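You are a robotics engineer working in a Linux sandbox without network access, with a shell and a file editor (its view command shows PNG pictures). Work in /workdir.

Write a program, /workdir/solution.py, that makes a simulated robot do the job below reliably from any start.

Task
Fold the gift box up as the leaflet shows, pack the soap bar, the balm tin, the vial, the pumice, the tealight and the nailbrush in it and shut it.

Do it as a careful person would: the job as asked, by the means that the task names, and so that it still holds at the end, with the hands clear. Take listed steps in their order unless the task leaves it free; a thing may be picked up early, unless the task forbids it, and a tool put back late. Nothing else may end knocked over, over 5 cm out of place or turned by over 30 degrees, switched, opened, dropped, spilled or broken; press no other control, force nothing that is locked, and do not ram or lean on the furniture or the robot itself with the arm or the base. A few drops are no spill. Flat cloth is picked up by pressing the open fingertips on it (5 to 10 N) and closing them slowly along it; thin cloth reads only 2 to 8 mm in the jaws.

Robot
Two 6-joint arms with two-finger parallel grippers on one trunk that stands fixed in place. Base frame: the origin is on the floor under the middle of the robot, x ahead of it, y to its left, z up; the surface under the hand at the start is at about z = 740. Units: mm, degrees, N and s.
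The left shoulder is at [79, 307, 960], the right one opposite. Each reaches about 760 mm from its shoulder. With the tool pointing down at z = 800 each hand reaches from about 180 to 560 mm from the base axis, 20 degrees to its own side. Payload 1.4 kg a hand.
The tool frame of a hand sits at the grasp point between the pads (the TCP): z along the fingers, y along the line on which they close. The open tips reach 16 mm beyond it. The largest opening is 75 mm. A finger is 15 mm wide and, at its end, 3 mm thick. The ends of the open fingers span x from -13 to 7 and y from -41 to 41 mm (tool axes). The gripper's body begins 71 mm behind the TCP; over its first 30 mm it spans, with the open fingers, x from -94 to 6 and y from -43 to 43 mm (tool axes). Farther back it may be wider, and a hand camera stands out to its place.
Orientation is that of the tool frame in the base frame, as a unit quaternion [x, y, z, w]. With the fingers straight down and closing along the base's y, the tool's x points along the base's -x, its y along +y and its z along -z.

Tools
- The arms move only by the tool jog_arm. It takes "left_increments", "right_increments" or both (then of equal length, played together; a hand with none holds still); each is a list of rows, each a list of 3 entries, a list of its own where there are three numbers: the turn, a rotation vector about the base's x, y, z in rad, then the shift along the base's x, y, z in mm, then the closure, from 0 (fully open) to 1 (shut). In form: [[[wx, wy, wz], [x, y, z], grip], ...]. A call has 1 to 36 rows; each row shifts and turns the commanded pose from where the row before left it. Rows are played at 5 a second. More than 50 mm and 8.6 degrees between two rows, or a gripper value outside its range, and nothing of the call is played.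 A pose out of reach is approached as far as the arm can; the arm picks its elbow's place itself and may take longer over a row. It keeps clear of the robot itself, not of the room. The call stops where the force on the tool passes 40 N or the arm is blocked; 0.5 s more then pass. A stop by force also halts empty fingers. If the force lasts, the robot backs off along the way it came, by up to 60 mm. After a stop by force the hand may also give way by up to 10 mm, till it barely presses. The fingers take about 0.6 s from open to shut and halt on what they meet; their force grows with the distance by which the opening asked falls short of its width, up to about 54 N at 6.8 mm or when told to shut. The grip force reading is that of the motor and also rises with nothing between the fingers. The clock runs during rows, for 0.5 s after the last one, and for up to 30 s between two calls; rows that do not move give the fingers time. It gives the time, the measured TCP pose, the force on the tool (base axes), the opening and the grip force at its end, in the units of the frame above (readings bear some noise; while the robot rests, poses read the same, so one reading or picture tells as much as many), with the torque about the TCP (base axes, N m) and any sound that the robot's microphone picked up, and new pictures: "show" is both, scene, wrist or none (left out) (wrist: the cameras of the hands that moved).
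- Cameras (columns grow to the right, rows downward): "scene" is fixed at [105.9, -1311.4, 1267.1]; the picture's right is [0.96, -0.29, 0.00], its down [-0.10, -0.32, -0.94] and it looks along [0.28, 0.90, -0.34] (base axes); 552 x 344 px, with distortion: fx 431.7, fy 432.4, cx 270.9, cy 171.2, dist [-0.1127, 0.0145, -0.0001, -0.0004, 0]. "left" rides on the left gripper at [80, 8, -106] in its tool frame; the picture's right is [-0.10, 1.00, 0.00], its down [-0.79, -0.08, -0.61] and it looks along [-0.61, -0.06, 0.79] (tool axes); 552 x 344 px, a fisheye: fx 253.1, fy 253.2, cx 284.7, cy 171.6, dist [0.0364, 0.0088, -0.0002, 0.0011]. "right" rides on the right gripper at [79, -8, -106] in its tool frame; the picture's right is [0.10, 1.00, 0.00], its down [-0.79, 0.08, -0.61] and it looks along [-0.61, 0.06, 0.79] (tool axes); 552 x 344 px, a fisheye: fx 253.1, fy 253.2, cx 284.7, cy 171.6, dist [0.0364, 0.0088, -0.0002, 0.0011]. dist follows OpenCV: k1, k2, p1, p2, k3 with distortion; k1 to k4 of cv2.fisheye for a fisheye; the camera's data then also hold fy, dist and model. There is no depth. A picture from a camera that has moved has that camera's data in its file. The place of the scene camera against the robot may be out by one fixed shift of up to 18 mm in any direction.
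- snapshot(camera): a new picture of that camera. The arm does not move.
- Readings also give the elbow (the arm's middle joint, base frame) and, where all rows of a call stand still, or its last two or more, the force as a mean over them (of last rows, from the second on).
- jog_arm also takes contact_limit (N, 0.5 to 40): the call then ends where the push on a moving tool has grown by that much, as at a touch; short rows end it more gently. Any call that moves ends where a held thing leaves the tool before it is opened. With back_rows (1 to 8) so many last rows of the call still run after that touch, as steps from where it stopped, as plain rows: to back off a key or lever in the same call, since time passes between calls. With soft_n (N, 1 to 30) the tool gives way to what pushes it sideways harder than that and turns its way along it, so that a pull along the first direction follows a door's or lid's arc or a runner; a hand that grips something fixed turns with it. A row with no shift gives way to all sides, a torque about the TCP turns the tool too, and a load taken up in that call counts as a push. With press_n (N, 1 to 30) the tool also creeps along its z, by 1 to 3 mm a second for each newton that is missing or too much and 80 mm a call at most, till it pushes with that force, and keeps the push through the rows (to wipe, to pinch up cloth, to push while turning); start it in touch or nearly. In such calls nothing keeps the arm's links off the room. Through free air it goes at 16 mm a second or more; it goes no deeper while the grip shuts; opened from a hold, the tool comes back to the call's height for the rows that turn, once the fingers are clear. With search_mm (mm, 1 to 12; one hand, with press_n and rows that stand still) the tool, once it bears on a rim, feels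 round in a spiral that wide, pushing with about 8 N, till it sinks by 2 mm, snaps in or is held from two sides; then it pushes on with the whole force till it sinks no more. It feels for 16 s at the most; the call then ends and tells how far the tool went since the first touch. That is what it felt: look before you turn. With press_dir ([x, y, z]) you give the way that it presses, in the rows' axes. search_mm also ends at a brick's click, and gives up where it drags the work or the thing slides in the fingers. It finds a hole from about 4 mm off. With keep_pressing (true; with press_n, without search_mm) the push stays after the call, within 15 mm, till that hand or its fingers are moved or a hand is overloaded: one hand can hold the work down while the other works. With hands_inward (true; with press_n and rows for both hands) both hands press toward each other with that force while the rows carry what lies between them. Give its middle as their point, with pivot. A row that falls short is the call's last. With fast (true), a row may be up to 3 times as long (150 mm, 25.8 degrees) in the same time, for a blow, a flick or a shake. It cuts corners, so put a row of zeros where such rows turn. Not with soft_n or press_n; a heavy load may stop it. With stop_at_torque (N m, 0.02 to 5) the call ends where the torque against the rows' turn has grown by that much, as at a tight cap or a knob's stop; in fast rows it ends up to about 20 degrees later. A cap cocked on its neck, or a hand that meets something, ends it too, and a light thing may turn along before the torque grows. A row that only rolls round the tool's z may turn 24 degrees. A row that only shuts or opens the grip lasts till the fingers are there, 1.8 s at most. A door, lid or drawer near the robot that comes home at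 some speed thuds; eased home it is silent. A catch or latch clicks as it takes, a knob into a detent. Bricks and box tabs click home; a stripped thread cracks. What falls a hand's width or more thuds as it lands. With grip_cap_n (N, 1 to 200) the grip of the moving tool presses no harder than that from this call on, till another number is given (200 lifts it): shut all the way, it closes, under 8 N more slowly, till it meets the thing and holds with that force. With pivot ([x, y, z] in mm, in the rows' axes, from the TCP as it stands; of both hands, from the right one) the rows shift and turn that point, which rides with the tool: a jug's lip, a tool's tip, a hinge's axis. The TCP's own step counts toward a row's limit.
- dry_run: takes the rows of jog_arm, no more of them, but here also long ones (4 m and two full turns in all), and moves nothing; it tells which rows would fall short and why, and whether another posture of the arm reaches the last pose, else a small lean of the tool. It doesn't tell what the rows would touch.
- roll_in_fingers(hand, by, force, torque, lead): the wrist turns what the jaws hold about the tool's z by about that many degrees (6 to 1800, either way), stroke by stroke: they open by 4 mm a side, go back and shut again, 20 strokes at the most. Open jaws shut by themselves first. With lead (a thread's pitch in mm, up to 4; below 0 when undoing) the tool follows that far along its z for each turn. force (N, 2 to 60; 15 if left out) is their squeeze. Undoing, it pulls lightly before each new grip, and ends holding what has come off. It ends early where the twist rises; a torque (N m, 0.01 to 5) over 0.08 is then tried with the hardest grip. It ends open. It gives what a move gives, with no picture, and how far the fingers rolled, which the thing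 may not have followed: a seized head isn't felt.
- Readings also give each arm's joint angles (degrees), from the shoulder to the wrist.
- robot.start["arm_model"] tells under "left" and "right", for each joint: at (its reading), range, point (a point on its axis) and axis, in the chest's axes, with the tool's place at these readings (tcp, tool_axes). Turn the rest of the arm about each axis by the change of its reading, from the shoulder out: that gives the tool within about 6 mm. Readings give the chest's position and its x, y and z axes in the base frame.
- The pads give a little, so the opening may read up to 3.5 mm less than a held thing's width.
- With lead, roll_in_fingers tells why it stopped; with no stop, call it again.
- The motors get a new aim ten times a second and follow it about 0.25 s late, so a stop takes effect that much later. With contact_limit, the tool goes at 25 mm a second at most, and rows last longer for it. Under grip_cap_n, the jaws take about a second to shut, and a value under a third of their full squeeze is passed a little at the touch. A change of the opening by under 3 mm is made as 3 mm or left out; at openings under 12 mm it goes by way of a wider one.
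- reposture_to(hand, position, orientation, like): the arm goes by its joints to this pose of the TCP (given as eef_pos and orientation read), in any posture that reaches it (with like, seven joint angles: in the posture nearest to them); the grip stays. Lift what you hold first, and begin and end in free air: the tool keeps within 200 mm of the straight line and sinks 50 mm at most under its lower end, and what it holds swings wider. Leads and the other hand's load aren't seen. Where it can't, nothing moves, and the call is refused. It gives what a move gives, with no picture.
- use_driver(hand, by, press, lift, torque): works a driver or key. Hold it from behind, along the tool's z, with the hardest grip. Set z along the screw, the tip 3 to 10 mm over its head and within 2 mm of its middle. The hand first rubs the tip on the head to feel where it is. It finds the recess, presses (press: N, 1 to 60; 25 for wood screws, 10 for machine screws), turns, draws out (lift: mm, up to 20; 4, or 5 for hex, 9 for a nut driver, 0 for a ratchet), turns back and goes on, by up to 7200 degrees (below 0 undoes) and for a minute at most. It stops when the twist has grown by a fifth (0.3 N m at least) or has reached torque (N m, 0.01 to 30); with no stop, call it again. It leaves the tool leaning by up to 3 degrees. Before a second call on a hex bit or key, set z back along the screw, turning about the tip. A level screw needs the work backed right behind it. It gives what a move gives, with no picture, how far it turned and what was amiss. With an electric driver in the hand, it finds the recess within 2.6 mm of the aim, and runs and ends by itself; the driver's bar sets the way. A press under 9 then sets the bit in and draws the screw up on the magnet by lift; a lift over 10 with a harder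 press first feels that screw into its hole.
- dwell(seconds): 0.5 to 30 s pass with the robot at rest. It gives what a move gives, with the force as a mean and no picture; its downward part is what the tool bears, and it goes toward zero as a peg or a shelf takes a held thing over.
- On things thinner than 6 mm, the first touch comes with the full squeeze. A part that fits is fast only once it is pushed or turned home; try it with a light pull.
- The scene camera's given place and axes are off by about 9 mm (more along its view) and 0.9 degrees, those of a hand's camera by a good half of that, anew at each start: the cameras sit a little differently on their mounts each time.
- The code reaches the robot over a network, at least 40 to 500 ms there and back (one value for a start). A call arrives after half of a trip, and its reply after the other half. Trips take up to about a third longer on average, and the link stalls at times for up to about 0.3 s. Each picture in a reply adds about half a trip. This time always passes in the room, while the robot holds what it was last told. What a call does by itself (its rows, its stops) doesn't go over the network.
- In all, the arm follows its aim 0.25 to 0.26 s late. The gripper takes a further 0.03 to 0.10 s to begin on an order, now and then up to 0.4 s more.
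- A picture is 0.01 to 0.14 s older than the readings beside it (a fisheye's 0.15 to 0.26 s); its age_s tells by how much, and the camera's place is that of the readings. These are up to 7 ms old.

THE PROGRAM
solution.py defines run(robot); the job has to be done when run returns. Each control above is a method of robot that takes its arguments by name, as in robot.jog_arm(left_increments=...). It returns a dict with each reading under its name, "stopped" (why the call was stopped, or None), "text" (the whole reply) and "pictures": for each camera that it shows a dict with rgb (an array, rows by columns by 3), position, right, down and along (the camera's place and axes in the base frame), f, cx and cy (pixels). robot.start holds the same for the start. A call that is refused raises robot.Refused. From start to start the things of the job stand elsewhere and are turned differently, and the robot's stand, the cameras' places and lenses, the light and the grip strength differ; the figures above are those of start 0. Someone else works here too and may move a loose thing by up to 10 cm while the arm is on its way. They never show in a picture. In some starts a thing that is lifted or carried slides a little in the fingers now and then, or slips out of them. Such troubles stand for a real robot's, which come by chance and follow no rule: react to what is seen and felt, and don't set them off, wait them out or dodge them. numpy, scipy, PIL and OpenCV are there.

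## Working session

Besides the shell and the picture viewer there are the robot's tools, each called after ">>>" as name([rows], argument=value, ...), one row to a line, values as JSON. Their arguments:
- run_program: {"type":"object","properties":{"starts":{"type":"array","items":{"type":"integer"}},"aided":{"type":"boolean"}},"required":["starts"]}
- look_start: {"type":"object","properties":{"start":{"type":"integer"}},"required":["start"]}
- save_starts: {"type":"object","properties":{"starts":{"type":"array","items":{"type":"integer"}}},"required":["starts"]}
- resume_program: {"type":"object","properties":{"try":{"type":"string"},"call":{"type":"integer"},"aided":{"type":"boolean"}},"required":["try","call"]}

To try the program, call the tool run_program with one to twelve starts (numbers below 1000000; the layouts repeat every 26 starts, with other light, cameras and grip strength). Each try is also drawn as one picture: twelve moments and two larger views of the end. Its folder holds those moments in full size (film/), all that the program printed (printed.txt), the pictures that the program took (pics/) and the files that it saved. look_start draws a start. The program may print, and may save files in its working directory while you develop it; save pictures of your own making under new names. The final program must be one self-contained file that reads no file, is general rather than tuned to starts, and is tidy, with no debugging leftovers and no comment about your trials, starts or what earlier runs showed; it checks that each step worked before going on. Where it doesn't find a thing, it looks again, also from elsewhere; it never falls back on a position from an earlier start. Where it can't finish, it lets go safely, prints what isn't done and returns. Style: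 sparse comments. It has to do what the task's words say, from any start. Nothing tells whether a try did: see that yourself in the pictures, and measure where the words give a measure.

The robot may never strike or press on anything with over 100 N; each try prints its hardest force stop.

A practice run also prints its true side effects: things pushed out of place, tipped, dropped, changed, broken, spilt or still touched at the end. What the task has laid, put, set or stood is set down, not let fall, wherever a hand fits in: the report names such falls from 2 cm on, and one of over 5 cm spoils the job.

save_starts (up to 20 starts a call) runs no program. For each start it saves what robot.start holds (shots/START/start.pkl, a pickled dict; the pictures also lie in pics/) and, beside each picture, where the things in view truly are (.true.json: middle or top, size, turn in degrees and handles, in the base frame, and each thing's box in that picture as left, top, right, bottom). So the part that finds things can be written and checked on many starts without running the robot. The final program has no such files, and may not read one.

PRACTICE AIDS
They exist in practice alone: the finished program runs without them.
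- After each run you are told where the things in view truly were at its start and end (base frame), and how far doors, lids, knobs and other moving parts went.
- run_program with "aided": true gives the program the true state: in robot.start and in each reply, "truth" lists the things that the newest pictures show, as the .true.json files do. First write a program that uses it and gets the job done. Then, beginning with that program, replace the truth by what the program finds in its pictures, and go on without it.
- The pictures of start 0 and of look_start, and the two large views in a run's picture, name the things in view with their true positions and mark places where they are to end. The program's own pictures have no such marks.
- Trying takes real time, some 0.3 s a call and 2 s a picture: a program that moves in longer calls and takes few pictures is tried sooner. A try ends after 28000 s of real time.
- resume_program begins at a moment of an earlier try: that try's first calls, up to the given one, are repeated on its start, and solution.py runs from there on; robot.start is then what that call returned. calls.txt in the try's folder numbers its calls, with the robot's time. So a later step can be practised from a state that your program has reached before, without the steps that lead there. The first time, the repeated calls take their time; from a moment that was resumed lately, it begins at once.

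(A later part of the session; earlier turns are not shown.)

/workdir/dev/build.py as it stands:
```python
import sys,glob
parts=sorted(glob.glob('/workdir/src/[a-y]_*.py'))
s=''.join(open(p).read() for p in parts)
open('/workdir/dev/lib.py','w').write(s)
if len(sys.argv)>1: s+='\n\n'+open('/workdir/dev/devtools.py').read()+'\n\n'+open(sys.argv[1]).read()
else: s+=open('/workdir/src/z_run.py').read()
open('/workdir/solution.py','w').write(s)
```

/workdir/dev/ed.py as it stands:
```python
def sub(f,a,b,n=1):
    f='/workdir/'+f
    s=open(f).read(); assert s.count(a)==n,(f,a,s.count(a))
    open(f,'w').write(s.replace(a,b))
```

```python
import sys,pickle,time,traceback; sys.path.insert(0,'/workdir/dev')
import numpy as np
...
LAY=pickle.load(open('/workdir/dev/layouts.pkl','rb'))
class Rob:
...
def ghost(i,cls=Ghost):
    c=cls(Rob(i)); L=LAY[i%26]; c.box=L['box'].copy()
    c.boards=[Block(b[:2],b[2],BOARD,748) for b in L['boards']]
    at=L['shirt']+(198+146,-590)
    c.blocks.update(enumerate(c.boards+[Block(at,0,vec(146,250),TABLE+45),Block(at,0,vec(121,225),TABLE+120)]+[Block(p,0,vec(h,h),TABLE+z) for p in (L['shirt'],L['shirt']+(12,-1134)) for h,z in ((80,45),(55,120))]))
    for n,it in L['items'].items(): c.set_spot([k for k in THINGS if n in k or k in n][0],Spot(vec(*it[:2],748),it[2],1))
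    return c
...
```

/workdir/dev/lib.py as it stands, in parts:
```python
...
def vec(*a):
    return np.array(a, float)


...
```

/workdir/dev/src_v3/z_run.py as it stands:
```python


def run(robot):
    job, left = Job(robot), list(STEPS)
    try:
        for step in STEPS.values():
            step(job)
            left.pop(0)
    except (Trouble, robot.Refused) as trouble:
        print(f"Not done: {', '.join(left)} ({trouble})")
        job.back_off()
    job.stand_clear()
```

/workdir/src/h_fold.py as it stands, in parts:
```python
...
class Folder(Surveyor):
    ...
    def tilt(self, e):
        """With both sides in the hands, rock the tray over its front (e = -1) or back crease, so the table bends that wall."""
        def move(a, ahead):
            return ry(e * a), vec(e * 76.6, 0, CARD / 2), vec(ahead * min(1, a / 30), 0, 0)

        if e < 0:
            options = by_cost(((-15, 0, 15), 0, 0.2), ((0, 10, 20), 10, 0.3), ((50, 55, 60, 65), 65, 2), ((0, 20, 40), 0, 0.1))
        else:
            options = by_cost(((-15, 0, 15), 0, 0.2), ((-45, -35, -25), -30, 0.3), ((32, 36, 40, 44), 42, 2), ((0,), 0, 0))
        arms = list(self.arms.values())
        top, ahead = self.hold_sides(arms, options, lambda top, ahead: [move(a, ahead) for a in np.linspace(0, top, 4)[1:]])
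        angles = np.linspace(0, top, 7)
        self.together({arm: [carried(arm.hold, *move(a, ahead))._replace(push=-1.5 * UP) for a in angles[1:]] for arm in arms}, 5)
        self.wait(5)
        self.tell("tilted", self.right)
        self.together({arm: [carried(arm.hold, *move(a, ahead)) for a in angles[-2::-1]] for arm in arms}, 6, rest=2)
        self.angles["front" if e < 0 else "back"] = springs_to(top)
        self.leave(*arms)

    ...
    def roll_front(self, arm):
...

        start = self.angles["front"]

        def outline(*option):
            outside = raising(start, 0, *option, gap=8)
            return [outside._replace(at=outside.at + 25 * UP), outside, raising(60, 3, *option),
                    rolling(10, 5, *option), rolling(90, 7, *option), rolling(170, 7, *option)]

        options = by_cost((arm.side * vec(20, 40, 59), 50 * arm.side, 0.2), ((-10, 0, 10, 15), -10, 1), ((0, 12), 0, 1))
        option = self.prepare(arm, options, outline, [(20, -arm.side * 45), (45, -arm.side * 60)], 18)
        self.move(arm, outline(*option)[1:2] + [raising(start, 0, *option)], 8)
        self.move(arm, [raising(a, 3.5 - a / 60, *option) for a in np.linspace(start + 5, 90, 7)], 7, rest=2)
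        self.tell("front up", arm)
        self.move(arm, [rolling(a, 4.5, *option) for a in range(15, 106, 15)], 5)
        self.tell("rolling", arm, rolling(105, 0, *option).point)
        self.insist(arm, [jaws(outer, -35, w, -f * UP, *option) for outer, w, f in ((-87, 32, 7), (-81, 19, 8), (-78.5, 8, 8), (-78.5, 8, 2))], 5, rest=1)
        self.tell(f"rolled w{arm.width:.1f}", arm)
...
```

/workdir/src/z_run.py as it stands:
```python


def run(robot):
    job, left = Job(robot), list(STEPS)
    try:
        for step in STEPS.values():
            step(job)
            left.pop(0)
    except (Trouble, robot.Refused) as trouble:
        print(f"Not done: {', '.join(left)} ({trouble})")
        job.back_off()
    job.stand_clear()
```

```bash
cd /workdir && python - <<'E'
import sys; sys.path.insert(0,'dev')
from ed import sub
f='src/h_fold.py'
sub(f,"vec(ahead * min(1, a / 30), 0, 0)","vec(np.interp(a, (5, 50), (0, ahead)), 0, 0)")
sub(f,"((50, 55, 60, 65), 65, 2), ((0, 20, 40), 0, 0.1))","((55, 65, 70, 75), 75, 2), ((40, 70, 100), 40, 0.1))")
sub(f,"((-10, 0, 10, 15), -10, 1), ((0, 12), 0, 1))","((-10, 0, 10, 22), -10, 1), ((0, 12), 0, 1))")
f='dev/ghost.py'
sub(f,"c=cls(Rob(i)); L=LAY[i%26]; c.box=L['box'].copy()","""c=cls(Rob(i)); L=pickle.loads(pickle.dumps(LAY[i%26])); G=np.array(eval(os.environ.get('GAUGE','0,0')),float)
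    L['shirt']=L['shirt']+G
    for x in [L['box'],*L['boards'],*L['items'].values()]: x[:2]+=G
    c.box=L['box'].copy()""")
sub(f,"import sys,pickle,time,traceback;","import os,sys,pickle,time,traceback;")
E
python dev/build.py dev/e0.py; export OMP_NUM_THREADS=1 GAUGE=-18,-8; (python dev/ghost.py $(seq 0 2 25) > tmp/g0.txt 2>&1 &) ; python dev/ghost.py $(seq 1 2 25) > tmp/g1.txt 2>&1; sleep 20; cat tmp/g0.txt tmp/g1.txt | cut -c1-330
```

```text
0 [ 373. -109.   -1.] ok 897s p38 cpu22 |1 r11 l15 |2 slide[350 -50 -5] l12 l12 r152 r12 l152 slide[380 -50 -5] l12 l12 r81 r148 r12 l81 l148 |3 l12 |4 r11 |5 l12 |6 slide[340 -10  0] l12 l8 r8 |7 r7 l11 l7 r11 |8 r35 l11 |9 r12 r10 r12 l12 l10 l12 l8 |10 r26 l12
2 [358. -58. -12.] ok 864s p36 cpu26 |1 r11 l13 |2 slide[350  0  0] l12 l12 r152 r12 l152 l12 r76 r144 r12 l76 l144 |3 l12 |4 slide[355 -30  0] l12 r12 |5 l12 |6 slide[340  0  0] l12 r18 l7 |7 r7 l11 l7 r11 |8 r38 l11 |9 r12 r12 r10 l9 l12 l10 |10 r26 l12
4 [319.  48.  17.] ok 870s p36 cpu28 |1 r13 l15 |2 slide[350  0  0] l12 l12 r152 r12 l152 l12 r76 r144 r12 l76 l144 |3 l12 |4 slide[355 30  0] l12 r11 |5 l12 |6 slide[340  0  0] l12 l14 r7 |7 r7 l11 l7 r11 |8 r38 l11 |9 r12 r10 r12 l12 l10 l8 |10 r26 l12
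6 [361.  -8. -10.] ok 870s p36 cpu18 |1 r11 l15 |2 slide[350  0  0] l12 l12 r152 r12 l152 slide[380  0  0] l12 l12 r81 r148 r12 l81 l148 |3 l12 |4 r11 |5 l12 |6 slide[340  0  0] l12 r17 l7 |7 r7 l11 l7 r11 |8 r38 l11 |9 r12 r10 r10 l12 l10 l6 |10 r26 l12
8 [ 383. -141.   16.] ok 887s p37 cpu31 |1 r11 l15 |2 slide[350 -40  0] l12 l12 r147 r12 l154 l12 r86 r146 r12 l71 l144 |3 l12 |4 slide[355 -70  0] l12 r12 |5 l12 |6 slide[340 -40  0] l12 l19 r8 |7 slide[330 -30 -5] l12 r7 l11 l7 r11 |8 r41 l11 |9 r12 r10 r12 l12 l10 l7 |10 r21 l12
10 [343. -72.  -2.] ok 868s p35 cpu28 |1 r11 l14 |2 l12 r142 r153 r12 l154 l12 r86 r145 slide[355 -60  0] l12 r12 l71 l144 |3 l12 |4 r12 |5 l12 |6 slide[340 -10  0] l12 l16 r7 |7 r7 l11 l7 r11 |8 r35 l11 |9 r12 r12 r10 l8 l12 l12 |10 r26 l12
12 [346. -53.  11.] ok 865s p36 cpu27 |1 r11 l15 |2 slide[350  0  0] l12 l12 r152 r12 l152 l12 r76 r144 r12 l76 l144 |3 l12 |4 slide[355 -30  0] l12 r12 |5 l12 |6 slide[340  0  0] l12 l18 r7 |7 r7 l6 l7 r11 |8 r38 l8 |9 r12 r12 r10 l12 l10 l8 |10 r26 l12
14 [410. -28.   5.] ok 863s p36 cpu16 |1 r11 l15 |2 slide[350  0  0] l12 l12 r152 r12 l152 slide[380  0  0] l12 l12 r81 r148 r12 l81 l148 |3 l12 |4 r11 |5 l12 |6 slide[340  0  0] l12 r17 l7 |7 r7 l11 l7 r11 |8 r38 l11 |9 r12 r12 r10 l12 l10 l8 |10 r26 l12
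16 [322. -65.  -4.] ok 867s p36 cpu24 |1 r14 l11 |2 slide[350 -10  0] l12 l12 r147 r12 l154 l12 r81 r145 r12 l76 l144 |3 l12 |4 slide[355 -40  0] l12 r12 |5 l12 |6 slide[340  0  0] l12 r18 l7 |7 r7 l11 l7 r11 |8 r38 l11 |9 r12 r12 r10 l12 l12 l10 |10 r26 l12
18 [ 319. -152.    2.] ok 871s p36 cpu24 |1 r11 l10 |2 slide[350 -20  0] l12 l12 r147 r12 l154 l12 r81 r145 r12 l76 l144 |3 l12 |4 slide[355 -50  0] l12 r12 |5 l12 |6 slide[340  0  0] l12 l18 r7 |7 r7 l6 l7 r11 |8 r38 l8 |9 r12 r12 r10 l12 l10 l9 |10 r26 l12
20 [ 360. -137.    1.] ok 871s p36 cpu15 |1 r11 l15 |2 slide[350 -20  0] l12 l12 r147 r12 l154 slide[380 -20  0] l12 l12 r86 r148 r12 l76 l148 |3 l12 |4 r11 |5 l12 |6 slide[340 -20  0] l12 l15 r9 |7 r7 l11 l7 r11 |8 r23 l11 |9 r12 r12 r10 l12 l10 l12 |10 r26 l12
22 [371. -54.  16.] ok 862s p36 cpu23 |1 r11 l15 |2 slide[350  0  0] l12 l12 r152 r12 l152 l12 r76 r144 r12 l76 l144 |3 l12 |4 slide[355 -30  0] l12 r12 |5 l12 |6 slide[340  0  0] l12 r18 l7 |7 r7 l11 l7 r11 |8 r38 l11 |9 r12 r10 r12 l8 l12 l11 |10 r26 l12
24 [ 315. -175.  -13.] ok 880s p36 cpu26 |1 r11 l11 |2 slide[345 -50  0] l12 l12 r147 r12 l154 l12 r86 r145 slide[355 -50  0] l12 r12 l71 l144 |3 l12 |4 r12 |5 l12 |6 l14 r8 |7 slide[340 -50 -5] l12 r7 l11 l7 r11 |8 r41 l11 |9 r12 r10 r12 l12 l10 l10 |10 r27 l12
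1 [344. -64.  -7.] ok 870s p36 cpu31 |1 r11 l11 |2 l12 r152 r12 l152 l12 r81 r144 r12 l76 l144 |3 l12 |4 l10 |5 l12 |6 slide[340 -30  0] l12 l15 r10 |7 slide[340 -10 -5] l12 r7 l9 slide[340 -20  0] l12 l7 r11 |8 r24 l11 |9 r12 r12 r10 l12 l12 l12 |10 r26 l12
3 [324.  31.  22.] ok 868s p36 cpu26 |1 r13 l15 |2 slide[350  0  0] l12 l12 r152 r12 l152 l12 r76 r144 r12 l76 l144 |3 l12 |4 slide[355 -30  0] l12 r12 |5 l12 |6 slide[340  0  0] l12 r21 l7 |7 r7 l11 l7 r11 |8 r38 l11 |9 r12 r10 r12 l12 l12 l10 |10 r26 l12
5 [361. -44. -32.] ok 866s p36 cpu28 |1 r11 l11 |2 slide[350  0  0] l12 l12 r152 r12 l152 l12 r76 r144 r12 l76 l144 |3 l12 |4 slide[355 -30  0] l12 r12 |5 l12 |6 slide[340  0  0] l12 r18 l7 |7 r7 l11 l7 r11 |8 r38 l11 |9 r12 r10 r12 l12 l10 l12 |10 r26 l12
7 [312.  36. -22.] ok 867s p36 cpu29 |1 r11 l10 |2 slide[350  0  0] l12 l12 r152 r12 l152 l12 r76 r144 r12 l76 l144 |3 l12 |4 slide[355 -30  0] l12 r12 |5 l12 |6 slide[340  0  0] l12 r18 l7 |7 r7 l11 l7 r11 |8 r38 l11 |9 r12 r12 r10 l11 l12 l10 |10 r26 l12
9 [ 299. -177.   -9.] ok 883s p35 cpu42 |1 r12 l11 |2 slide[345 -80 -10] l12 l12 r152 r12 l141 l153 l12 r76 r144 r12 l81 l147 |3 l12 |4 l13 |5 l12 |6 slide[345 -50 -5] l12 l15 r8 |7 r7 l6 l7 r11 |8 r41 l8 |9 r12 r10 r12 l8 l12 l8 |10 r27 l12
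11 [412. -74. -15.] ok 868s p36 cpu17 |1 r11 l15 |2 slide[350 -20 -5] l12 l12 r154 r12 l147 slide[380 -20 -5] l12 l12 r76 r148 r12 l86 l148 |3 l12 |4 r11 |5 l12 |6 slide[340  0  0] l12 r18 l7 |7 r7 l11 l7 r11 |8 r38 l11 |9 r12 r10 r12 l12 l10 l9 |10 r26 l12
13 [442.  19.  29.] ok 888s p38 cpu18 |1 r11 l15 |2 slide[350  0  0] l12 l12 r152 r12 l152 slide[380  0  0] l12 l12 r81 r148 r12 l81 l148 |3 l12 |4 r11 |5 l12 |6 slide[340  0  0] l12 r18 l7 |7 r7 l11 l7 r11 |8 r38 l11 |9 r12 r10 r10 l12 l10 l12 l12 |10 r26 l12
15 [386. -30.   3.] ok 857s p36 cpu25 |1 r11 l15 |2 slide[350 -20  0] l12 l12 r147 r12 l154 l12 r81 r145 r12 l76 l144 |3 l12 |4 slide[355 -50  0] l12 r12 |5 l12 |6 slide[340  0  0] l12 r18 l7 |7 r7 l11 l7 r11 |8 r38 l11 |9 r12 r10 r12 l11 l12 l10 |10 r26 l12
17 [372.  69.   4.] ok 864s p36 cpu24 |1 r11 l15 |2 slide[350  0  0] l12 l12 r152 r12 l152 l12 r76 r144 r12 l76 l144 |3 l12 |4 slide[355 -30  0] l12 r12 |5 l12 |6 slide[340  0  0] l12 r18 l7 |7 r7 l11 l7 r11 |8 r38 l11 |9 r12 r12 r10 l12 l10 l8 |10 r26 l12
19 [322.  39.   3.] ok 858s p36 cpu23 |1 r11 l11 |2 slide[350  0  0] l12 l12 r152 r12 l152 l12 r76 r144 r12 l76 l144 |3 l12 |4 slide[355 -30  0] l12 r12 |5 l12 |6 slide[340  0  0] l12 r16 l7 |7 r7 l11 l7 r11 |8 r38 l11 |9 r12 r10 r12 l12 l12 l10 |10 r26 l12
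21 [372. -32.  14.] ok 866s p36 cpu15 |1 r11 l15 |2 slide[350  0  0] l12 l12 r152 r12 l152 slide[380  0  0] l12 l12 r81 r148 r12 l81 l148 |3 l12 |4 r11 |5 l12 |6 slide[340  0  0] l12 r18 l7 |7 r7 l11 l7 r11 |8 r38 l11 |9 r12 r10 r12 l12 l10 l10 |10 r26 l12
23 [347.  50. -14.] ok 861s p36 cpu24 |1 r11 l11 |2 slide[350  0  0] l12 l12 r152 r12 l152 l12 r76 r144 r12 l76 l144 |3 l12 |4 slide[355 30  0] l12 r11 |5 l12 |6 slide[340  0  0] l12 l14 r7 |7 r7 l11 l7 r11 |8 r38 l11 |9 r12 r10 r12 l12 l10 l12 |10 r26 l12
25 [344. -24.  17.] ok 863s p36 cpu15 |1 r11 l15 |2 slide[350  0  0] l12 l12 r152 r12 l152 slide[380  0  0] l12 l12 r81 r148 r12 l81 l148 |3 l12 |4 r11 |5 l12 |6 slide[340  0  0] l12 r18 l7 |7 r7 l11 l7 r11 |8 r38 l11 |9 r12 r10 r12 l12 l12 l11 |10 r26 l12
```

```bash
cd /workdir && python dev/build.py dev/e0.py
```

```text
(no output)
```

>>> run_program(starts=[39,35,81,17,8,59], aided=true)

```text
start 39: the program ran to its end; ended at 1205 s after 543 calls; force stops 0; side effects: none; picture: runs/066_start39/film.png
truly, at the start (base frame, mm): gift box middle [460.0, 27.0, 741.0], turned -61.0 degrees; soap bar middle [678.0, 344.0, 757.0], turned 100.0 degrees; gift box inside top [461.0, 27.0, 743.0], turned -61.0 degrees; balm tin middle [593.0, 335.0, 757.0], turned 86.0 degrees; vial middle [509.0, 326.0, 757.0], turned 93.0 degrees; pumice middle [652.0, -252.0, 757.0], turned -62.0 degrees; tealight middle [583.0, -301.0, 756.0], turned -54.0 degrees; nailbrush middle [513.0, -350.0, 757.0], turned -48.0 degrees; muslin middle [605.0, -553.0, 754.0], its own corners [[594.0, -483.0, 741.0], [540.0, -528.0, 741.0], [634.0, -591.0, 767.0], [679.0, -521.0, 741.0]], 22% lying open; brush board middle [583.0, -301.0, 744.0], turned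 -54.0 degrees; yellow t-shirt middle [592.0, 581.0, 773.0], its own corners (two of the hem, then the upper outer ends) [[607.0, 625.0, 741.0], [612.0, 570.0, 741.0], [611.0, 482.0, 741.0], [541.0, 626.0, 741.0]], the middle of its top edge [590.0, 551.0, 797.0], 19% lying open; gift box left side middle [397.0, 141.0, 741.0], turned to 0.0 degrees (shut 90.0, open 0.0); gift box left back ear middle [485.0, 190.0, 741.0], turned to 0.0 degrees (shut 90.0, open 0.0); soap board middle [593.0, 335.0, 744.0], turned 96.0 degrees; gift box right front ear middle [433.0, -138.0, 741.0], turned to -0.0 degrees (shut 90.0, open 0.0); gift box left front ear middle [307.0, 92.0, 741.0], turned to -0.0 degrees (shut 90.0, open 0.0)
truly, at the end (base frame, mm): gift box middle [358.0, 3.0, 741.0], turned -90.0 degrees; soap bar middle [678.0, 344.0, 757.0], turned 100.0 degrees; gift box inside top [360.0, 3.0, 743.0], turned -90.0 degrees; balm tin middle [391.0, 65.0, 752.0], turned 171.0 degrees; vial middle [332.0, 61.0, 752.0], turned 178.0 degrees; pumice middle [385.0, -2.0, 752.0], turned 3.0 degrees; tealight middle [393.0, -56.0, 751.0], turned 6.0 degrees; nailbrush middle [331.0, -54.0, 752.0], turned 0.0 degrees; gift box left lid wing middle [510.0, 106.0, 839.0], turned to 84.8 degrees (shut 90.0, open 0.0); gift box left side middle [359.0, 110.0, 766.0], turned to 89.0 degrees (shut 90.0, open 0.0); gift box right lid wing middle [509.0, -101.0, 839.0], turned to 84.2 degrees (shut 90.0, open 0.0); gift box right side middle [358.0, -104.0, 766.0], turned to 89.0 degrees (shut 90.0, open 0.0); brush board middle [583.0, -301.0, 744.0], turned -54.0 degrees; soap board middle [593.0, 335.0, 744.0], turned 96.0 degrees; gift box right front ear middle [285.0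, -74.0, 767.0], turned to 89.6 degrees (shut 90.0, open 0.0); gift box left back ear middle [434.0, 82.0, 766.0], turned to 85.9 degrees (shut 90.0, open 0.0)
truly, parts that move: gift box left side turns from 90 (shut) to 0 (open) degrees: 0 at the start, 0 to 144.4 on the way, 89 at the end; gift box left back ear turns from 90 (shut) to 0 (open) degrees: 0 at the start, -22.7 to 145.7 on the way, 85.9 at the end; gift box right front ear turns from 90 (shut) to 0 (open) degrees: -0 at the start, -24.3 to 147.1 on the way, 89.6 at the end; gift box left front ear turns from 90 (shut) to 0 (open) degrees: -0 at the start, -22.8 to 146.8 on the way, 89.6 at the end; gift box front wall turns from 90 (shut) to 0 (open) degrees: -0 at the start, -0 to 90.6 on the way, 89.4 at the end; gift box wall top turns from 90 (shut) to 0 (open) degrees: -0 at the start, -0 to 98.3 on the way, 85.8 at the end; gift box inner wall turns from 90 (shut) to 0 (open) degrees: -0 at the start, -0 to 110.1 on the way, 93.3 at the end; gift box left lid wing turns from 90 (shut) to 0 (open) degrees: 0 at the start, 0 to 145.4 on the way, 84.8 at the end
FAILED at 9 Trouble('it did not come out as it should')
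0:c39t72 1:c111t255 2:c218t515 3:c233t553 4:c263t617 5:c276t650 6:c306t725 7:c371t885 8:c394t947

start 35: the program ran to its end; ended at 382 s after 154 calls; force stops 0; side effects: none; picture: runs/066_start35/film.png
truly, at the start (base frame, mm): gift box middle [317.0, -169.0, 741.0], turned -99.0 degrees; soap bar middle [358.0, 175.0, 757.0], turned -107.0 degrees; gift box inside top [318.0, -169.0, 743.0], turned -99.0 degrees; balm tin middle [437.0, 144.0, 757.0], turned -121.0 degrees; vial middle [515.0, 113.0, 757.0], turned -114.0 degrees; pumice middle [521.0, -443.0, 757.0], turned -82.0 degrees; tealight middle [439.0, -466.0, 756.0], turned -74.0 degrees; nailbrush middle [358.0, -489.0, 757.0], turned -68.0 degrees; gift box left front ear middle [236.0, -24.0, 741.0], turned to -0.0 degrees (shut 90.0, open 0.0); gift box left side middle [337.0, -39.0, 741.0], turned to 0.0 degrees (shut 90.0, open 0.0); gift box front wall middle [217.0, -153.0, 741.0], turned to -0.0 degrees (shut 90.0, open 0.0); gift box wall top middle [189.0, -149.0, 741.0], turned to -0.0 degrees (shut 90.0, open 0.0); gift box inner wall middle [162.0, -145.0, 741.0], turned to -0.0 degrees (shut 90.0, open 0.0); gift box left back ear middle [436.0, -55.0, 741.0], turned to 0.0 degrees (shut 90.0, open 0.0); soap board middle [437.0, 144.0, 744.0], turned -111.0 degrees; gift box back wall middle [417.0, -185.0, 741.0], turned to -0.0 degrees (shut 90.0, open 0.0)
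truly, at the end (base frame, mm): gift box middle [318.0, -170.0, 741.0], turned -99.0 degrees; soap bar middle [358.0, 175.0, 757.0], turned -107.0 degrees; gift box inside top [320.0, -170.0, 743.0], turned -99.0 degrees; balm tin middle [437.0, 144.0, 757.0], turned -121.0 degrees; vial middle [515.0, 113.0, 757.0], turned -114.0 degrees; pumice middle [521.0, -443.0, 757.0], turned -82.0 degrees; tealight middle [439.0, -466.0, 756.0], turned -74.0 degrees; nailbrush middle [358.0, -489.0, 757.0], turned -68.0 degrees; gift box right side middle [301.0, -276.0, 766.0], turned to 86.9 degrees (shut 90.0, open 0.0); gift box right back ear middle [379.0, -260.0, 767.0], turned to 88.6 degrees (shut 90.0, open 0.0); gift box right front ear middle [203.0, -278.0, 765.0], turned to -36.2 degrees (shut 90.0, open 0.0); yellow t-shirt middle [492.0, 431.0, 773.0], its own corners (two of the hem, then the upper outer ends) [[507.0, 475.0, 741.0], [511.0, 420.0, 741.0], [511.0, 332.0, 741.0], [441.0, 476.0, 741.0]], the middle of its top edge [490.0, 401.0, 797.0], 19% lying open; brush board middle [439.0, -466.0, 744.0], turned -74.0 degrees; gift box right lid wing middle [497.0, -320.0, 742.0], turned to 0.0 degrees (shut 90.0, open 0.0); gift box back wall middle [418.0, -185.0, 741.0], turned to 0.0 degrees (shut 90.0, open 0.0); gift box lid middle [513.0, -200.0, 741.0], turned to -0.0 degrees (shut 90.0, open 0.0)
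truly, parts that move: gift box left front ear turns from 90 (shut) to 0 (open) degrees: -0 at the start, -28.2 to -0 on the way, -12.1 at the end; gift box left side turns from 90 (shut) to 0 (open) degrees: 0 at the start, 0 to 146.9 on the way, 85.9 at the end; gift box front wall turns from 90 (shut) to 0 (open) degrees: -0 at the start, -0 to 0.1 on the way, 0.1 at the end; gift box wall top turns from 90 (shut) to 0 (open) degrees: -0 at the start, -0 to -0 on the way, -0 at the end; gift box inner wall turns from 90 (shut) to 0 (open) degrees: -0 at the start, -0 to -0 on the way, -0 at the end; gift box left back ear turns from 90 (shut) to 0 (open) degrees: 0 at the start, -28.2 to 0.1 on the way, -12.1 at the end; gift box back wall turns from 90 (shut) to 0 (open) degrees: -0 at the start, -0.1 to 0.1 on the way, 0 at the end; gift box right front ear turns from 90 (shut) to 0 (open) degrees: -0 at the start, -70.1 to -0 on the way, -36.2 at the end
  c141 TROUBLE there is no place on the table where the hands have room
  c147 TROUBLE there is no place on the table where the hands have room
  c149 TROUBLE there is no place on the table where the hands have room
  c151 TROUBLE there is no place on the table where the hands have room
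FAILED at 2 Trouble('there is no place on the table where the hands have room')
0:c41t66 1:c120t257

start 81: the program ran to its end; ended at 1484 s after 626 calls; force stops 0; side effects: none; picture: runs/066_start81/film.png
truly, at the start (base frame, mm): gift box middle [342.0, 39.0, 741.0], turned -69.0 degrees; soap bar middle [406.0, 335.0, 757.0], turned -89.0 degrees; gift box inside top [344.0, 39.0, 743.0], turned -69.0 degrees; balm tin middle [491.0, 331.0, 757.0], turned -103.0 degrees; vial middle [575.0, 326.0, 757.0], turned -96.0 degrees; pumice middle [570.0, -266.0, 757.0], turned -106.0 degrees; tealight middle [486.0, -255.0, 756.0], turned -98.0 degrees; nailbrush middle [402.0, -243.0, 757.0], turned -92.0 degrees; gift box right front ear middle [295.0, -121.0, 741.0], turned to -0.0 degrees (shut 90.0, open 0.0); gift box wall top middle [222.0, -8.0, 741.0], turned to -0.0 degrees (shut 90.0, open 0.0); gift box front wall middle [248.0, 2.0, 741.0], turned to -0.0 degrees (shut 90.0, open 0.0); gift box inner wall middle [197.0, -18.0, 741.0], turned to -0.0 degrees (shut 90.0, open 0.0); gift box right side middle [390.0, -83.0, 741.0], turned to 0.0 degrees (shut 90.0, open 0.0); gift box left front ear middle [199.0, 123.0, 741.0], turned to -0.0 degrees (shut 90.0, open 0.0); gift box right back ear middle [484.0, -46.0, 741.0], turned to 0.0 degrees (shut 90.0, open 0.0); gift box back wall middle [437.0, 76.0, 741.0], turned to -0.0 degrees (shut 90.0, open 0.0)
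truly, at the end (base frame, mm): gift box middle [331.0, -10.0, 741.0], turned -93.0 degrees; soap bar middle [296.0, -10.0, 752.0], turned 176.0 degrees; gift box inside top [333.0, -10.0, 743.0], turned -93.0 degrees; balm tin middle [294.0, 52.0, 752.0], turned -18.0 degrees; vial middle [357.0, 51.0, 752.0], turned 175.0 degrees; pumice middle [353.0, -18.0, 752.0], turned 176.0 degrees; tealight middle [356.0, -72.0, 751.0], turned -40.0 degrees; nailbrush middle [298.0, -71.0, 752.0], turned 176.0 degrees; soap board middle [491.0, 331.0, 744.0], turned -93.0 degrees; brush board middle [486.0, -255.0, 744.0], turned -98.0 degrees; muslin middle [505.0, -503.0, 754.0], its own corners [[494.0, -433.0, 741.0], [440.0, -478.0, 741.0], [534.0, -541.0, 767.0], [579.0, -471.0, 741.0]], 22% lying open; gift box right side middle [325.0, -116.0, 766.0], turned to 89.6 degrees (shut 90.0, open 0.0); gift box right lid wing middle [328.0, -112.0, 768.0], turned to 87.9 degrees (shut 90.0, open 0.0); gift box right back ear middle [400.0, -93.0, 766.0], turned to 89.6 degrees (shut 90.0, open 0.0); gift box left side middle [338.0, 97.0, 766.0], turned to 89.6 degrees (shut 90.0, open 0.0); gift box left lid wing middle [340.0, 93.0, 769.0], turned to 87.9 degrees (shut 90.0, open 0.0)
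truly, parts that move: gift box right front ear turns from 90 (shut) to 0 (open) degrees: -0 at the start, -25.9 to 147 on the way, 89.6 at the end; gift box wall top turns from 90 (shut) to 0 (open) degrees: -0 at the start, -0 to 97.9 on the way, 80.6 at the end; gift box front wall turns from 90 (shut) to 0 (open) degrees: -0 at the start, -0 to 90.5 on the way, 89.5 at the end; gift box inner wall turns from 90 (shut) to 0 (open) degrees: -0 at the start, -0 to 108.9 on the way, 98.4 at the end; gift box right side turns from 90 (shut) to 0 (open) degrees: 0 at the start, 0 to 145.6 on the way, 89.6 at the end; gift box left front ear turns from 90 (shut) to 0 (open) degrees: -0 at the start, -38.1 to 147.1 on the way, 89.6 at the end; gift box right back ear turns from 90 (shut) to 0 (open) degrees: 0 at the start, -25.8 to 147.8 on the way, 89.6 at the end; gift box back wall turns from 90 (shut) to 0 (open) degrees: -0 at the start, -0.2 to 89.8 on the way, 89.8 at the end
  c122 TROUBLE the finger slips off the side's edge
0:c37t68 1:c193t473 2:c299t724 3:c314t762 4:c345t828 5:c359t863 6:c389t940 7:c423t1041 8:c445t1110 9:c599t1408 10:c625t1480

start 17: the program ran to its end; ended at 1272 s after 509 calls; force stops 0; side effects: none; picture: runs/066_start17/film.png
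truly, at the start (base frame, mm): gift box middle [390.0, 77.0, 741.0], turned -86.0 degrees; soap bar middle [558.0, 395.0, 757.0], turned 125.0 degrees; gift box inside top [392.0, 77.0, 743.0], turned -86.0 degrees; balm tin middle [485.0, 352.0, 757.0], turned 111.0 degrees; vial middle [412.0, 309.0, 757.0], turned 118.0 degrees; pumice middle [367.0, -320.0, 757.0], turned 123.0 degrees; tealight middle [431.0, -264.0, 756.0], turned 131.0 degrees; nailbrush middle [495.0, -208.0, 757.0], turned 137.0 degrees; gift box right front ear middle [297.0, -61.0, 741.0], turned to -0.0 degrees (shut 90.0, open 0.0); gift box right side middle [400.0, -54.0, 741.0], turned to 0.0 degrees (shut 90.0, open 0.0); gift box left side middle [381.0, 208.0, 741.0], turned to 0.0 degrees (shut 90.0, open 0.0); gift box left front ear middle [278.0, 200.0, 741.0], turned to -0.0 degrees (shut 90.0, open 0.0); gift box left back ear middle [481.0, 215.0, 741.0], turned to 0.0 degrees (shut 90.0, open 0.0); gift box front wall middle [289.0, 70.0, 741.0], turned to -0.0 degrees (shut 90.0, open 0.0); gift box wall top middle [261.0, 68.0, 741.0], turned to -0.0 degrees (shut 90.0, open 0.0); gift box inner wall middle [234.0, 66.0, 741.0], turned to -0.0 degrees (shut 90.0, open 0.0)
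truly, at the end (base frame, mm): gift box middle [338.0, -2.0, 741.0], turned -91.0 degrees; gift box inside top [340.0, -2.0, 743.0], turned -91.0 degrees; brush board middle [431.0, -264.0, 744.0], turned 131.0 degrees; soap board middle [485.0, 352.0, 744.0], turned 120.0 degrees; muslin middle [505.0, -503.0, 754.0], its own corners [[494.0, -433.0, 741.0], [440.0, -478.0, 741.0], [534.0, -541.0, 767.0], [579.0, -471.0, 741.0]], 22% lying open; gift box right lid wing middle [340.0, -105.0, 773.0], turned to 87.8 degrees (shut 90.0, open 0.0); gift box left lid wing middle [344.0, 100.0, 773.0], turned to 87.8 degrees (shut 90.0, open 0.0); gift box right side middle [336.0, -109.0, 766.0], turned to 89.5 degrees (shut 90.0, open 0.0); gift box left side middle [341.0, 105.0, 766.0], turned to 89.5 degrees (shut 90.0, open 0.0); gift box right front ear middle [263.0, -78.0, 766.0], turned to 89.6 degrees (shut 90.0, open 0.0); yellow t-shirt middle [492.0, 631.0, 773.0], its own corners (two of the hem, then the upper outer ends) [[507.0, 675.0, 741.0], [512.0, 620.0, 741.0], [511.0, 532.0, 741.0], [441.0, 676.0, 741.0]], the middle of its top edge [490.0, 601.0, 797.0], 19% lying open; gift box lid middle [346.0, -2.0, 791.0], turned to 92.0 degrees (shut 90.0, open 0.0); gift box wall top middle [265.0, -1.0, 791.0], turned to 86.4 degrees (shut 90.0, open 0.0)
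truly, parts that move: gift box right front ear turns from 90 (shut) to 0 (open) degrees: -0 at the start, -27.9 to 147.1 on the way, 89.6 at the end; gift box right side turns from 90 (shut) to 0 (open) degrees: 0 at the start, 0 to 146.3 on the way, 89.5 at the end; gift box left side turns from 90 (shut) to 0 (open) degrees: 0 at the start, 0 to 148.6 on the way, 89.5 at the end; gift box left front ear turns from 90 (shut) to 0 (open) degrees: -0 at the start, -35.3 to 146.3 on the way, 89.6 at the end; gift box left back ear turns from 90 (shut) to 0 (open) degrees: 0 at the start, -35.2 to 149.6 on the way, 89.4 at the end; gift box front wall turns from 90 (shut) to 0 (open) degrees: -0 at the start, -0 to 90.7 on the way, 89.4 at the end; gift box wall top turns from 90 (shut) to 0 (open) degrees: -0 at the start, -0 to 98.5 on the way, 86.4 at the end; gift box inner wall turns from 90 (shut) to 0 (open) degrees: -0 at the start, -0 to 108 on the way, 92.8 at the end
0:c37t72 1:c96t240 2:c195t494 3:c210t534 4:c241t605 5:c253t639 6:c282t719 7:c340t880 8:c362t945 9:c480t1193 10:c508t1268

start 8: the program ran to its end; ended at 1356 s after 598 calls; force stops 0; side effects: none; picture: runs/066_start8/film.png
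truly, at the start (base frame, mm): gift box middle [401.0, -133.0, 741.0], turned -74.0 degrees; soap bar middle [419.0, 145.0, 757.0], turned 16.0 degrees; gift box inside top [403.0, -132.0, 743.0], turned -74.0 degrees; balm tin middle [402.0, 228.0, 757.0], turned 2.0 degrees; vial middle [385.0, 311.0, 757.0], turned 9.0 degrees; pumice middle [520.0, -343.0, 757.0], turned -23.0 degrees; tealight middle [499.0, -425.0, 756.0], turned -15.0 degrees; nailbrush middle [477.0, -507.0, 757.0], turned -9.0 degrees; gift box left front ear middle [266.0, -36.0, 741.0], turned to -0.0 degrees (shut 90.0, open 0.0); gift box left side middle [364.0, -7.0, 741.0], turned to 0.0 degrees (shut 90.0, open 0.0); gift box left back ear middle [461.0, 21.0, 741.0], turned to 0.0 degrees (shut 90.0, open 0.0); gift box front wall middle [304.0, -161.0, 741.0], turned to -0.0 degrees (shut 90.0, open 0.0); gift box wall top middle [277.0, -169.0, 741.0], turned to -0.0 degrees (shut 90.0, open 0.0); gift box inner wall middle [251.0, -177.0, 741.0], turned to 0.0 degrees (shut 90.0, open 0.0); soap board middle [402.0, 228.0, 744.0], turned 12.0 degrees; muslin middle [504.0, -653.0, 754.0], its own corners [[494.0, -583.0, 741.0], [440.0, -628.0, 741.0], [534.0, -691.0, 767.0], [579.0, -621.0, 741.0]], 22% lying open
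truly, at the end (base frame, mm): gift box middle [341.0, -29.0, 741.0], turned -90.0 degrees; soap bar middle [419.0, 145.0, 757.0], turned 16.0 degrees; gift box inside top [343.0, -29.0, 743.0], turned -90.0 degrees; balm tin middle [402.0, 228.0, 757.0], turned 2.0 degrees; vial middle [313.0, 28.0, 752.0], turned 0.0 degrees; pumice middle [375.0, -33.0, 752.0], turned 0.0 degrees; tealight middle [371.0, -92.0, 751.0], turned 105.0 degrees; nailbrush middle [320.0, -90.0, 752.0], turned 0.0 degrees; soap board middle [402.0, 228.0, 744.0], turned 12.0 degrees; yellow t-shirt middle [492.0, 481.0, 773.0], its own corners (two of the hem, then the upper outer ends) [[507.0, 525.0, 741.0], [512.0, 470.0, 741.0], [511.0, 382.0, 741.0], [441.0, 526.0, 741.0]], the middle of its top edge [490.0, 451.0, 797.0], 19% lying open; gift box right lid wing middle [489.0, -132.0, 841.0], turned to 84.6 degrees (shut 90.0, open 0.0); brush board middle [499.0, -425.0, 744.0], turned -15.0 degrees; gift box right side middle [342.0, -136.0, 766.0], turned to 89.2 degrees (shut 90.0, open 0.0); gift box left lid wing middle [488.0, 76.0, 841.0], turned to 84.7 degrees (shut 90.0, open 0.0); gift box right front ear middle [268.0, -107.0, 766.0], turned to 89.6 degrees (shut 90.0, open 0.0); gift box right back ear middle [415.0, -108.0, 766.0], turned to 88.7 degrees (shut 90.0, open 0.0)
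truly, parts that move: gift box left front ear turns from 90 (shut) to 0 (open) degrees: -0 at the start, -27.9 to 146 on the way, 89.6 at the end; gift box left side turns from 90 (shut) to 0 (open) degrees: 0 at the start, 0 to 146.7 on the way, 89.2 at the end; gift box left back ear turns from 90 (shut) to 0 (open) degrees: 0 at the start, -27.9 to 147.5 on the way, 86.2 at the end; gift box front wall turns from 90 (shut) to 0 (open) degrees: -0 at the start, -0 to 90.6 on the way, 89.4 at the end; gift box wall top turns from 90 (shut) to 0 (open) degrees: -0 at the start, -0 to 98.5 on the way, 88.4 at the end; gift box inner wall turns from 90 (shut) to 0 (open) degrees: 0 at the start, 0 to 109.1 on the way, 90.8 at the end; gift box right front ear turns from 90 (shut) to 0 (open) degrees: -0 at the start, -37 to 148 on the way, 89.6 at the end; gift box right side turns from 90 (shut) to 0 (open) degrees: 0 at the start, 0 to 149.1 on the way, 89.2 at the end
  c136 TROUBLE the finger slips off the side's edge
FAILED at 9 Trouble('it did not come out as it should')
0:c46t82 1:c176t410 2:c278t659 3:c308t727 4:c338t793 5:c351t829 6:c377t904 7:c434t1058 8:c456t1124

start 59: the program ran to its end; ended at 324 s after 137 calls; force stops 0; side effects: none; picture: runs/066_start59/film.png
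truly, at the start (base frame, mm): gift box middle [330.0, 44.0, 741.0], turned -113.0 degrees; soap bar middle [400.0, 270.0, 757.0], turned -53.0 degrees; gift box inside top [332.0, 43.0, 743.0], turned -113.0 degrees; balm tin middle [471.0, 317.0, 757.0], turned -67.0 degrees; vial middle [542.0, 364.0, 757.0], turned -60.0 degrees; pumice middle [387.0, -276.0, 757.0], turned 61.0 degrees; tealight middle [466.0, -307.0, 756.0], turned 69.0 degrees; nailbrush middle [545.0, -338.0, 757.0], turned 75.0 degrees; gift box left side middle [381.0, 165.0, 741.0], turned to 0.0 degrees (shut 90.0, open 0.0); gift box right back ear middle [373.0, -116.0, 741.0], turned to 0.0 degrees (shut 90.0, open 0.0); gift box right side middle [280.0, -77.0, 741.0], turned to 0.0 degrees (shut 90.0, open 0.0); gift box left front ear middle [286.0, 204.0, 741.0], turned to -0.0 degrees (shut 90.0, open 0.0); gift box left back ear middle [474.0, 126.0, 741.0], turned to 0.0 degrees (shut 90.0, open 0.0); gift box right lid wing middle [469.0, -145.0, 741.0], turned to 0.0 degrees (shut 90.0, open 0.0); gift box back wall middle [424.0, 5.0, 741.0], turned to -0.0 degrees (shut 90.0, open 0.0); gift box front wall middle [237.0, 83.0, 741.0], turned to -0.0 degrees (shut 90.0, open 0.0)
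truly, at the end (base frame, mm): gift box middle [330.0, 43.0, 741.0], turned -112.0 degrees; soap bar middle [400.0, 270.0, 757.0], turned -53.0 degrees; gift box inside top [332.0, 42.0, 743.0], turned -112.0 degrees; balm tin middle [471.0, 317.0, 757.0], turned -67.0 degrees; vial middle [542.0, 364.0, 757.0], turned -60.0 degrees; pumice middle [387.0, -276.0, 757.0], turned 61.0 degrees; tealight middle [466.0, -307.0, 756.0], turned 69.0 degrees; nailbrush middle [545.0, -338.0, 757.0], turned 75.0 degrees; soap board middle [471.0, 317.0, 744.0], turned -57.0 degrees; brush board middle [466.0, -307.0, 744.0], turned 69.0 degrees; gift box left front ear middle [285.0, 203.0, 742.0], turned to 0.0 degrees (shut 90.0, open 0.0); gift box left side middle [380.0, 164.0, 742.0], turned to 0.1 degrees (shut 90.0, open 0.0); gift box right back ear middle [373.0, -117.0, 742.0], turned to 0.1 degrees (shut 90.0, open 0.0); yellow t-shirt middle [492.0, 581.0, 773.0], its own corners (two of the hem, then the upper outer ends) [[507.0, 625.0, 741.0], [512.0, 570.0, 741.0], [511.0, 482.0, 741.0], [441.0, 626.0, 741.0]], the middle of its top edge [490.0, 551.0, 797.0], 19% lying open; gift box right lid wing middle [469.0, -145.0, 741.0], turned to -0.0 degrees (shut 90.0, open 0.0); muslin middle [505.0, -553.0, 754.0], its own corners [[494.0, -483.0, 741.0], [440.0, -528.0, 741.0], [534.0, -591.0, 767.0], [579.0, -521.0, 741.0]], 22% lying open
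truly, parts that move: gift box left side turns from 90 (shut) to 0 (open) degrees: 0 at the start, 0 to 0.1 on the way, 0.1 at the end; gift box right back ear turns from 90 (shut) to 0 (open) degrees: 0 at the start, 0 to 0.1 on the way, 0.1 at the end; gift box right side turns from 90 (shut) to 0 (open) degrees: 0 at the start, 0 to 0.1 on the way, 0 at the end; gift box left front ear turns from 90 (shut) to 0 (open) degrees: -0 at the start, -0 to -0 on the way, 0 at the end; gift box left back ear turns from 90 (shut) to 0 (open) degrees: 0 at the start, 0 to 0.1 on the way, 0.1 at the end; gift box right lid wing turns from 90 (shut) to 0 (open) degrees: 0 at the start, 0 to 0 on the way, -0 at the end; gift box back wall turns from 90 (shut) to 0 (open) degrees: -0 at the start, -0 to -0 on the way, 0 at the end; gift box front wall turns from 90 (shut) to 0 (open) degrees: -0 at the start, -0 to -0 on the way, 0 at the end
  c46 TROUBLE the right hand fell short of where it was sent
  c82 TROUBLE a move was stopped: stopped in row 8 (right hand): the arm was blocked (hand on something outside); the commanded pose is now the measured one
FAILED at 1 Trouble('it did not come out as it should')
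0:c37t68
```

```bash
cd /workdir; ls runs | tail -6
```

```text
066_start17
066_start35
066_start39
066_start59
066_start8
066_start81
```

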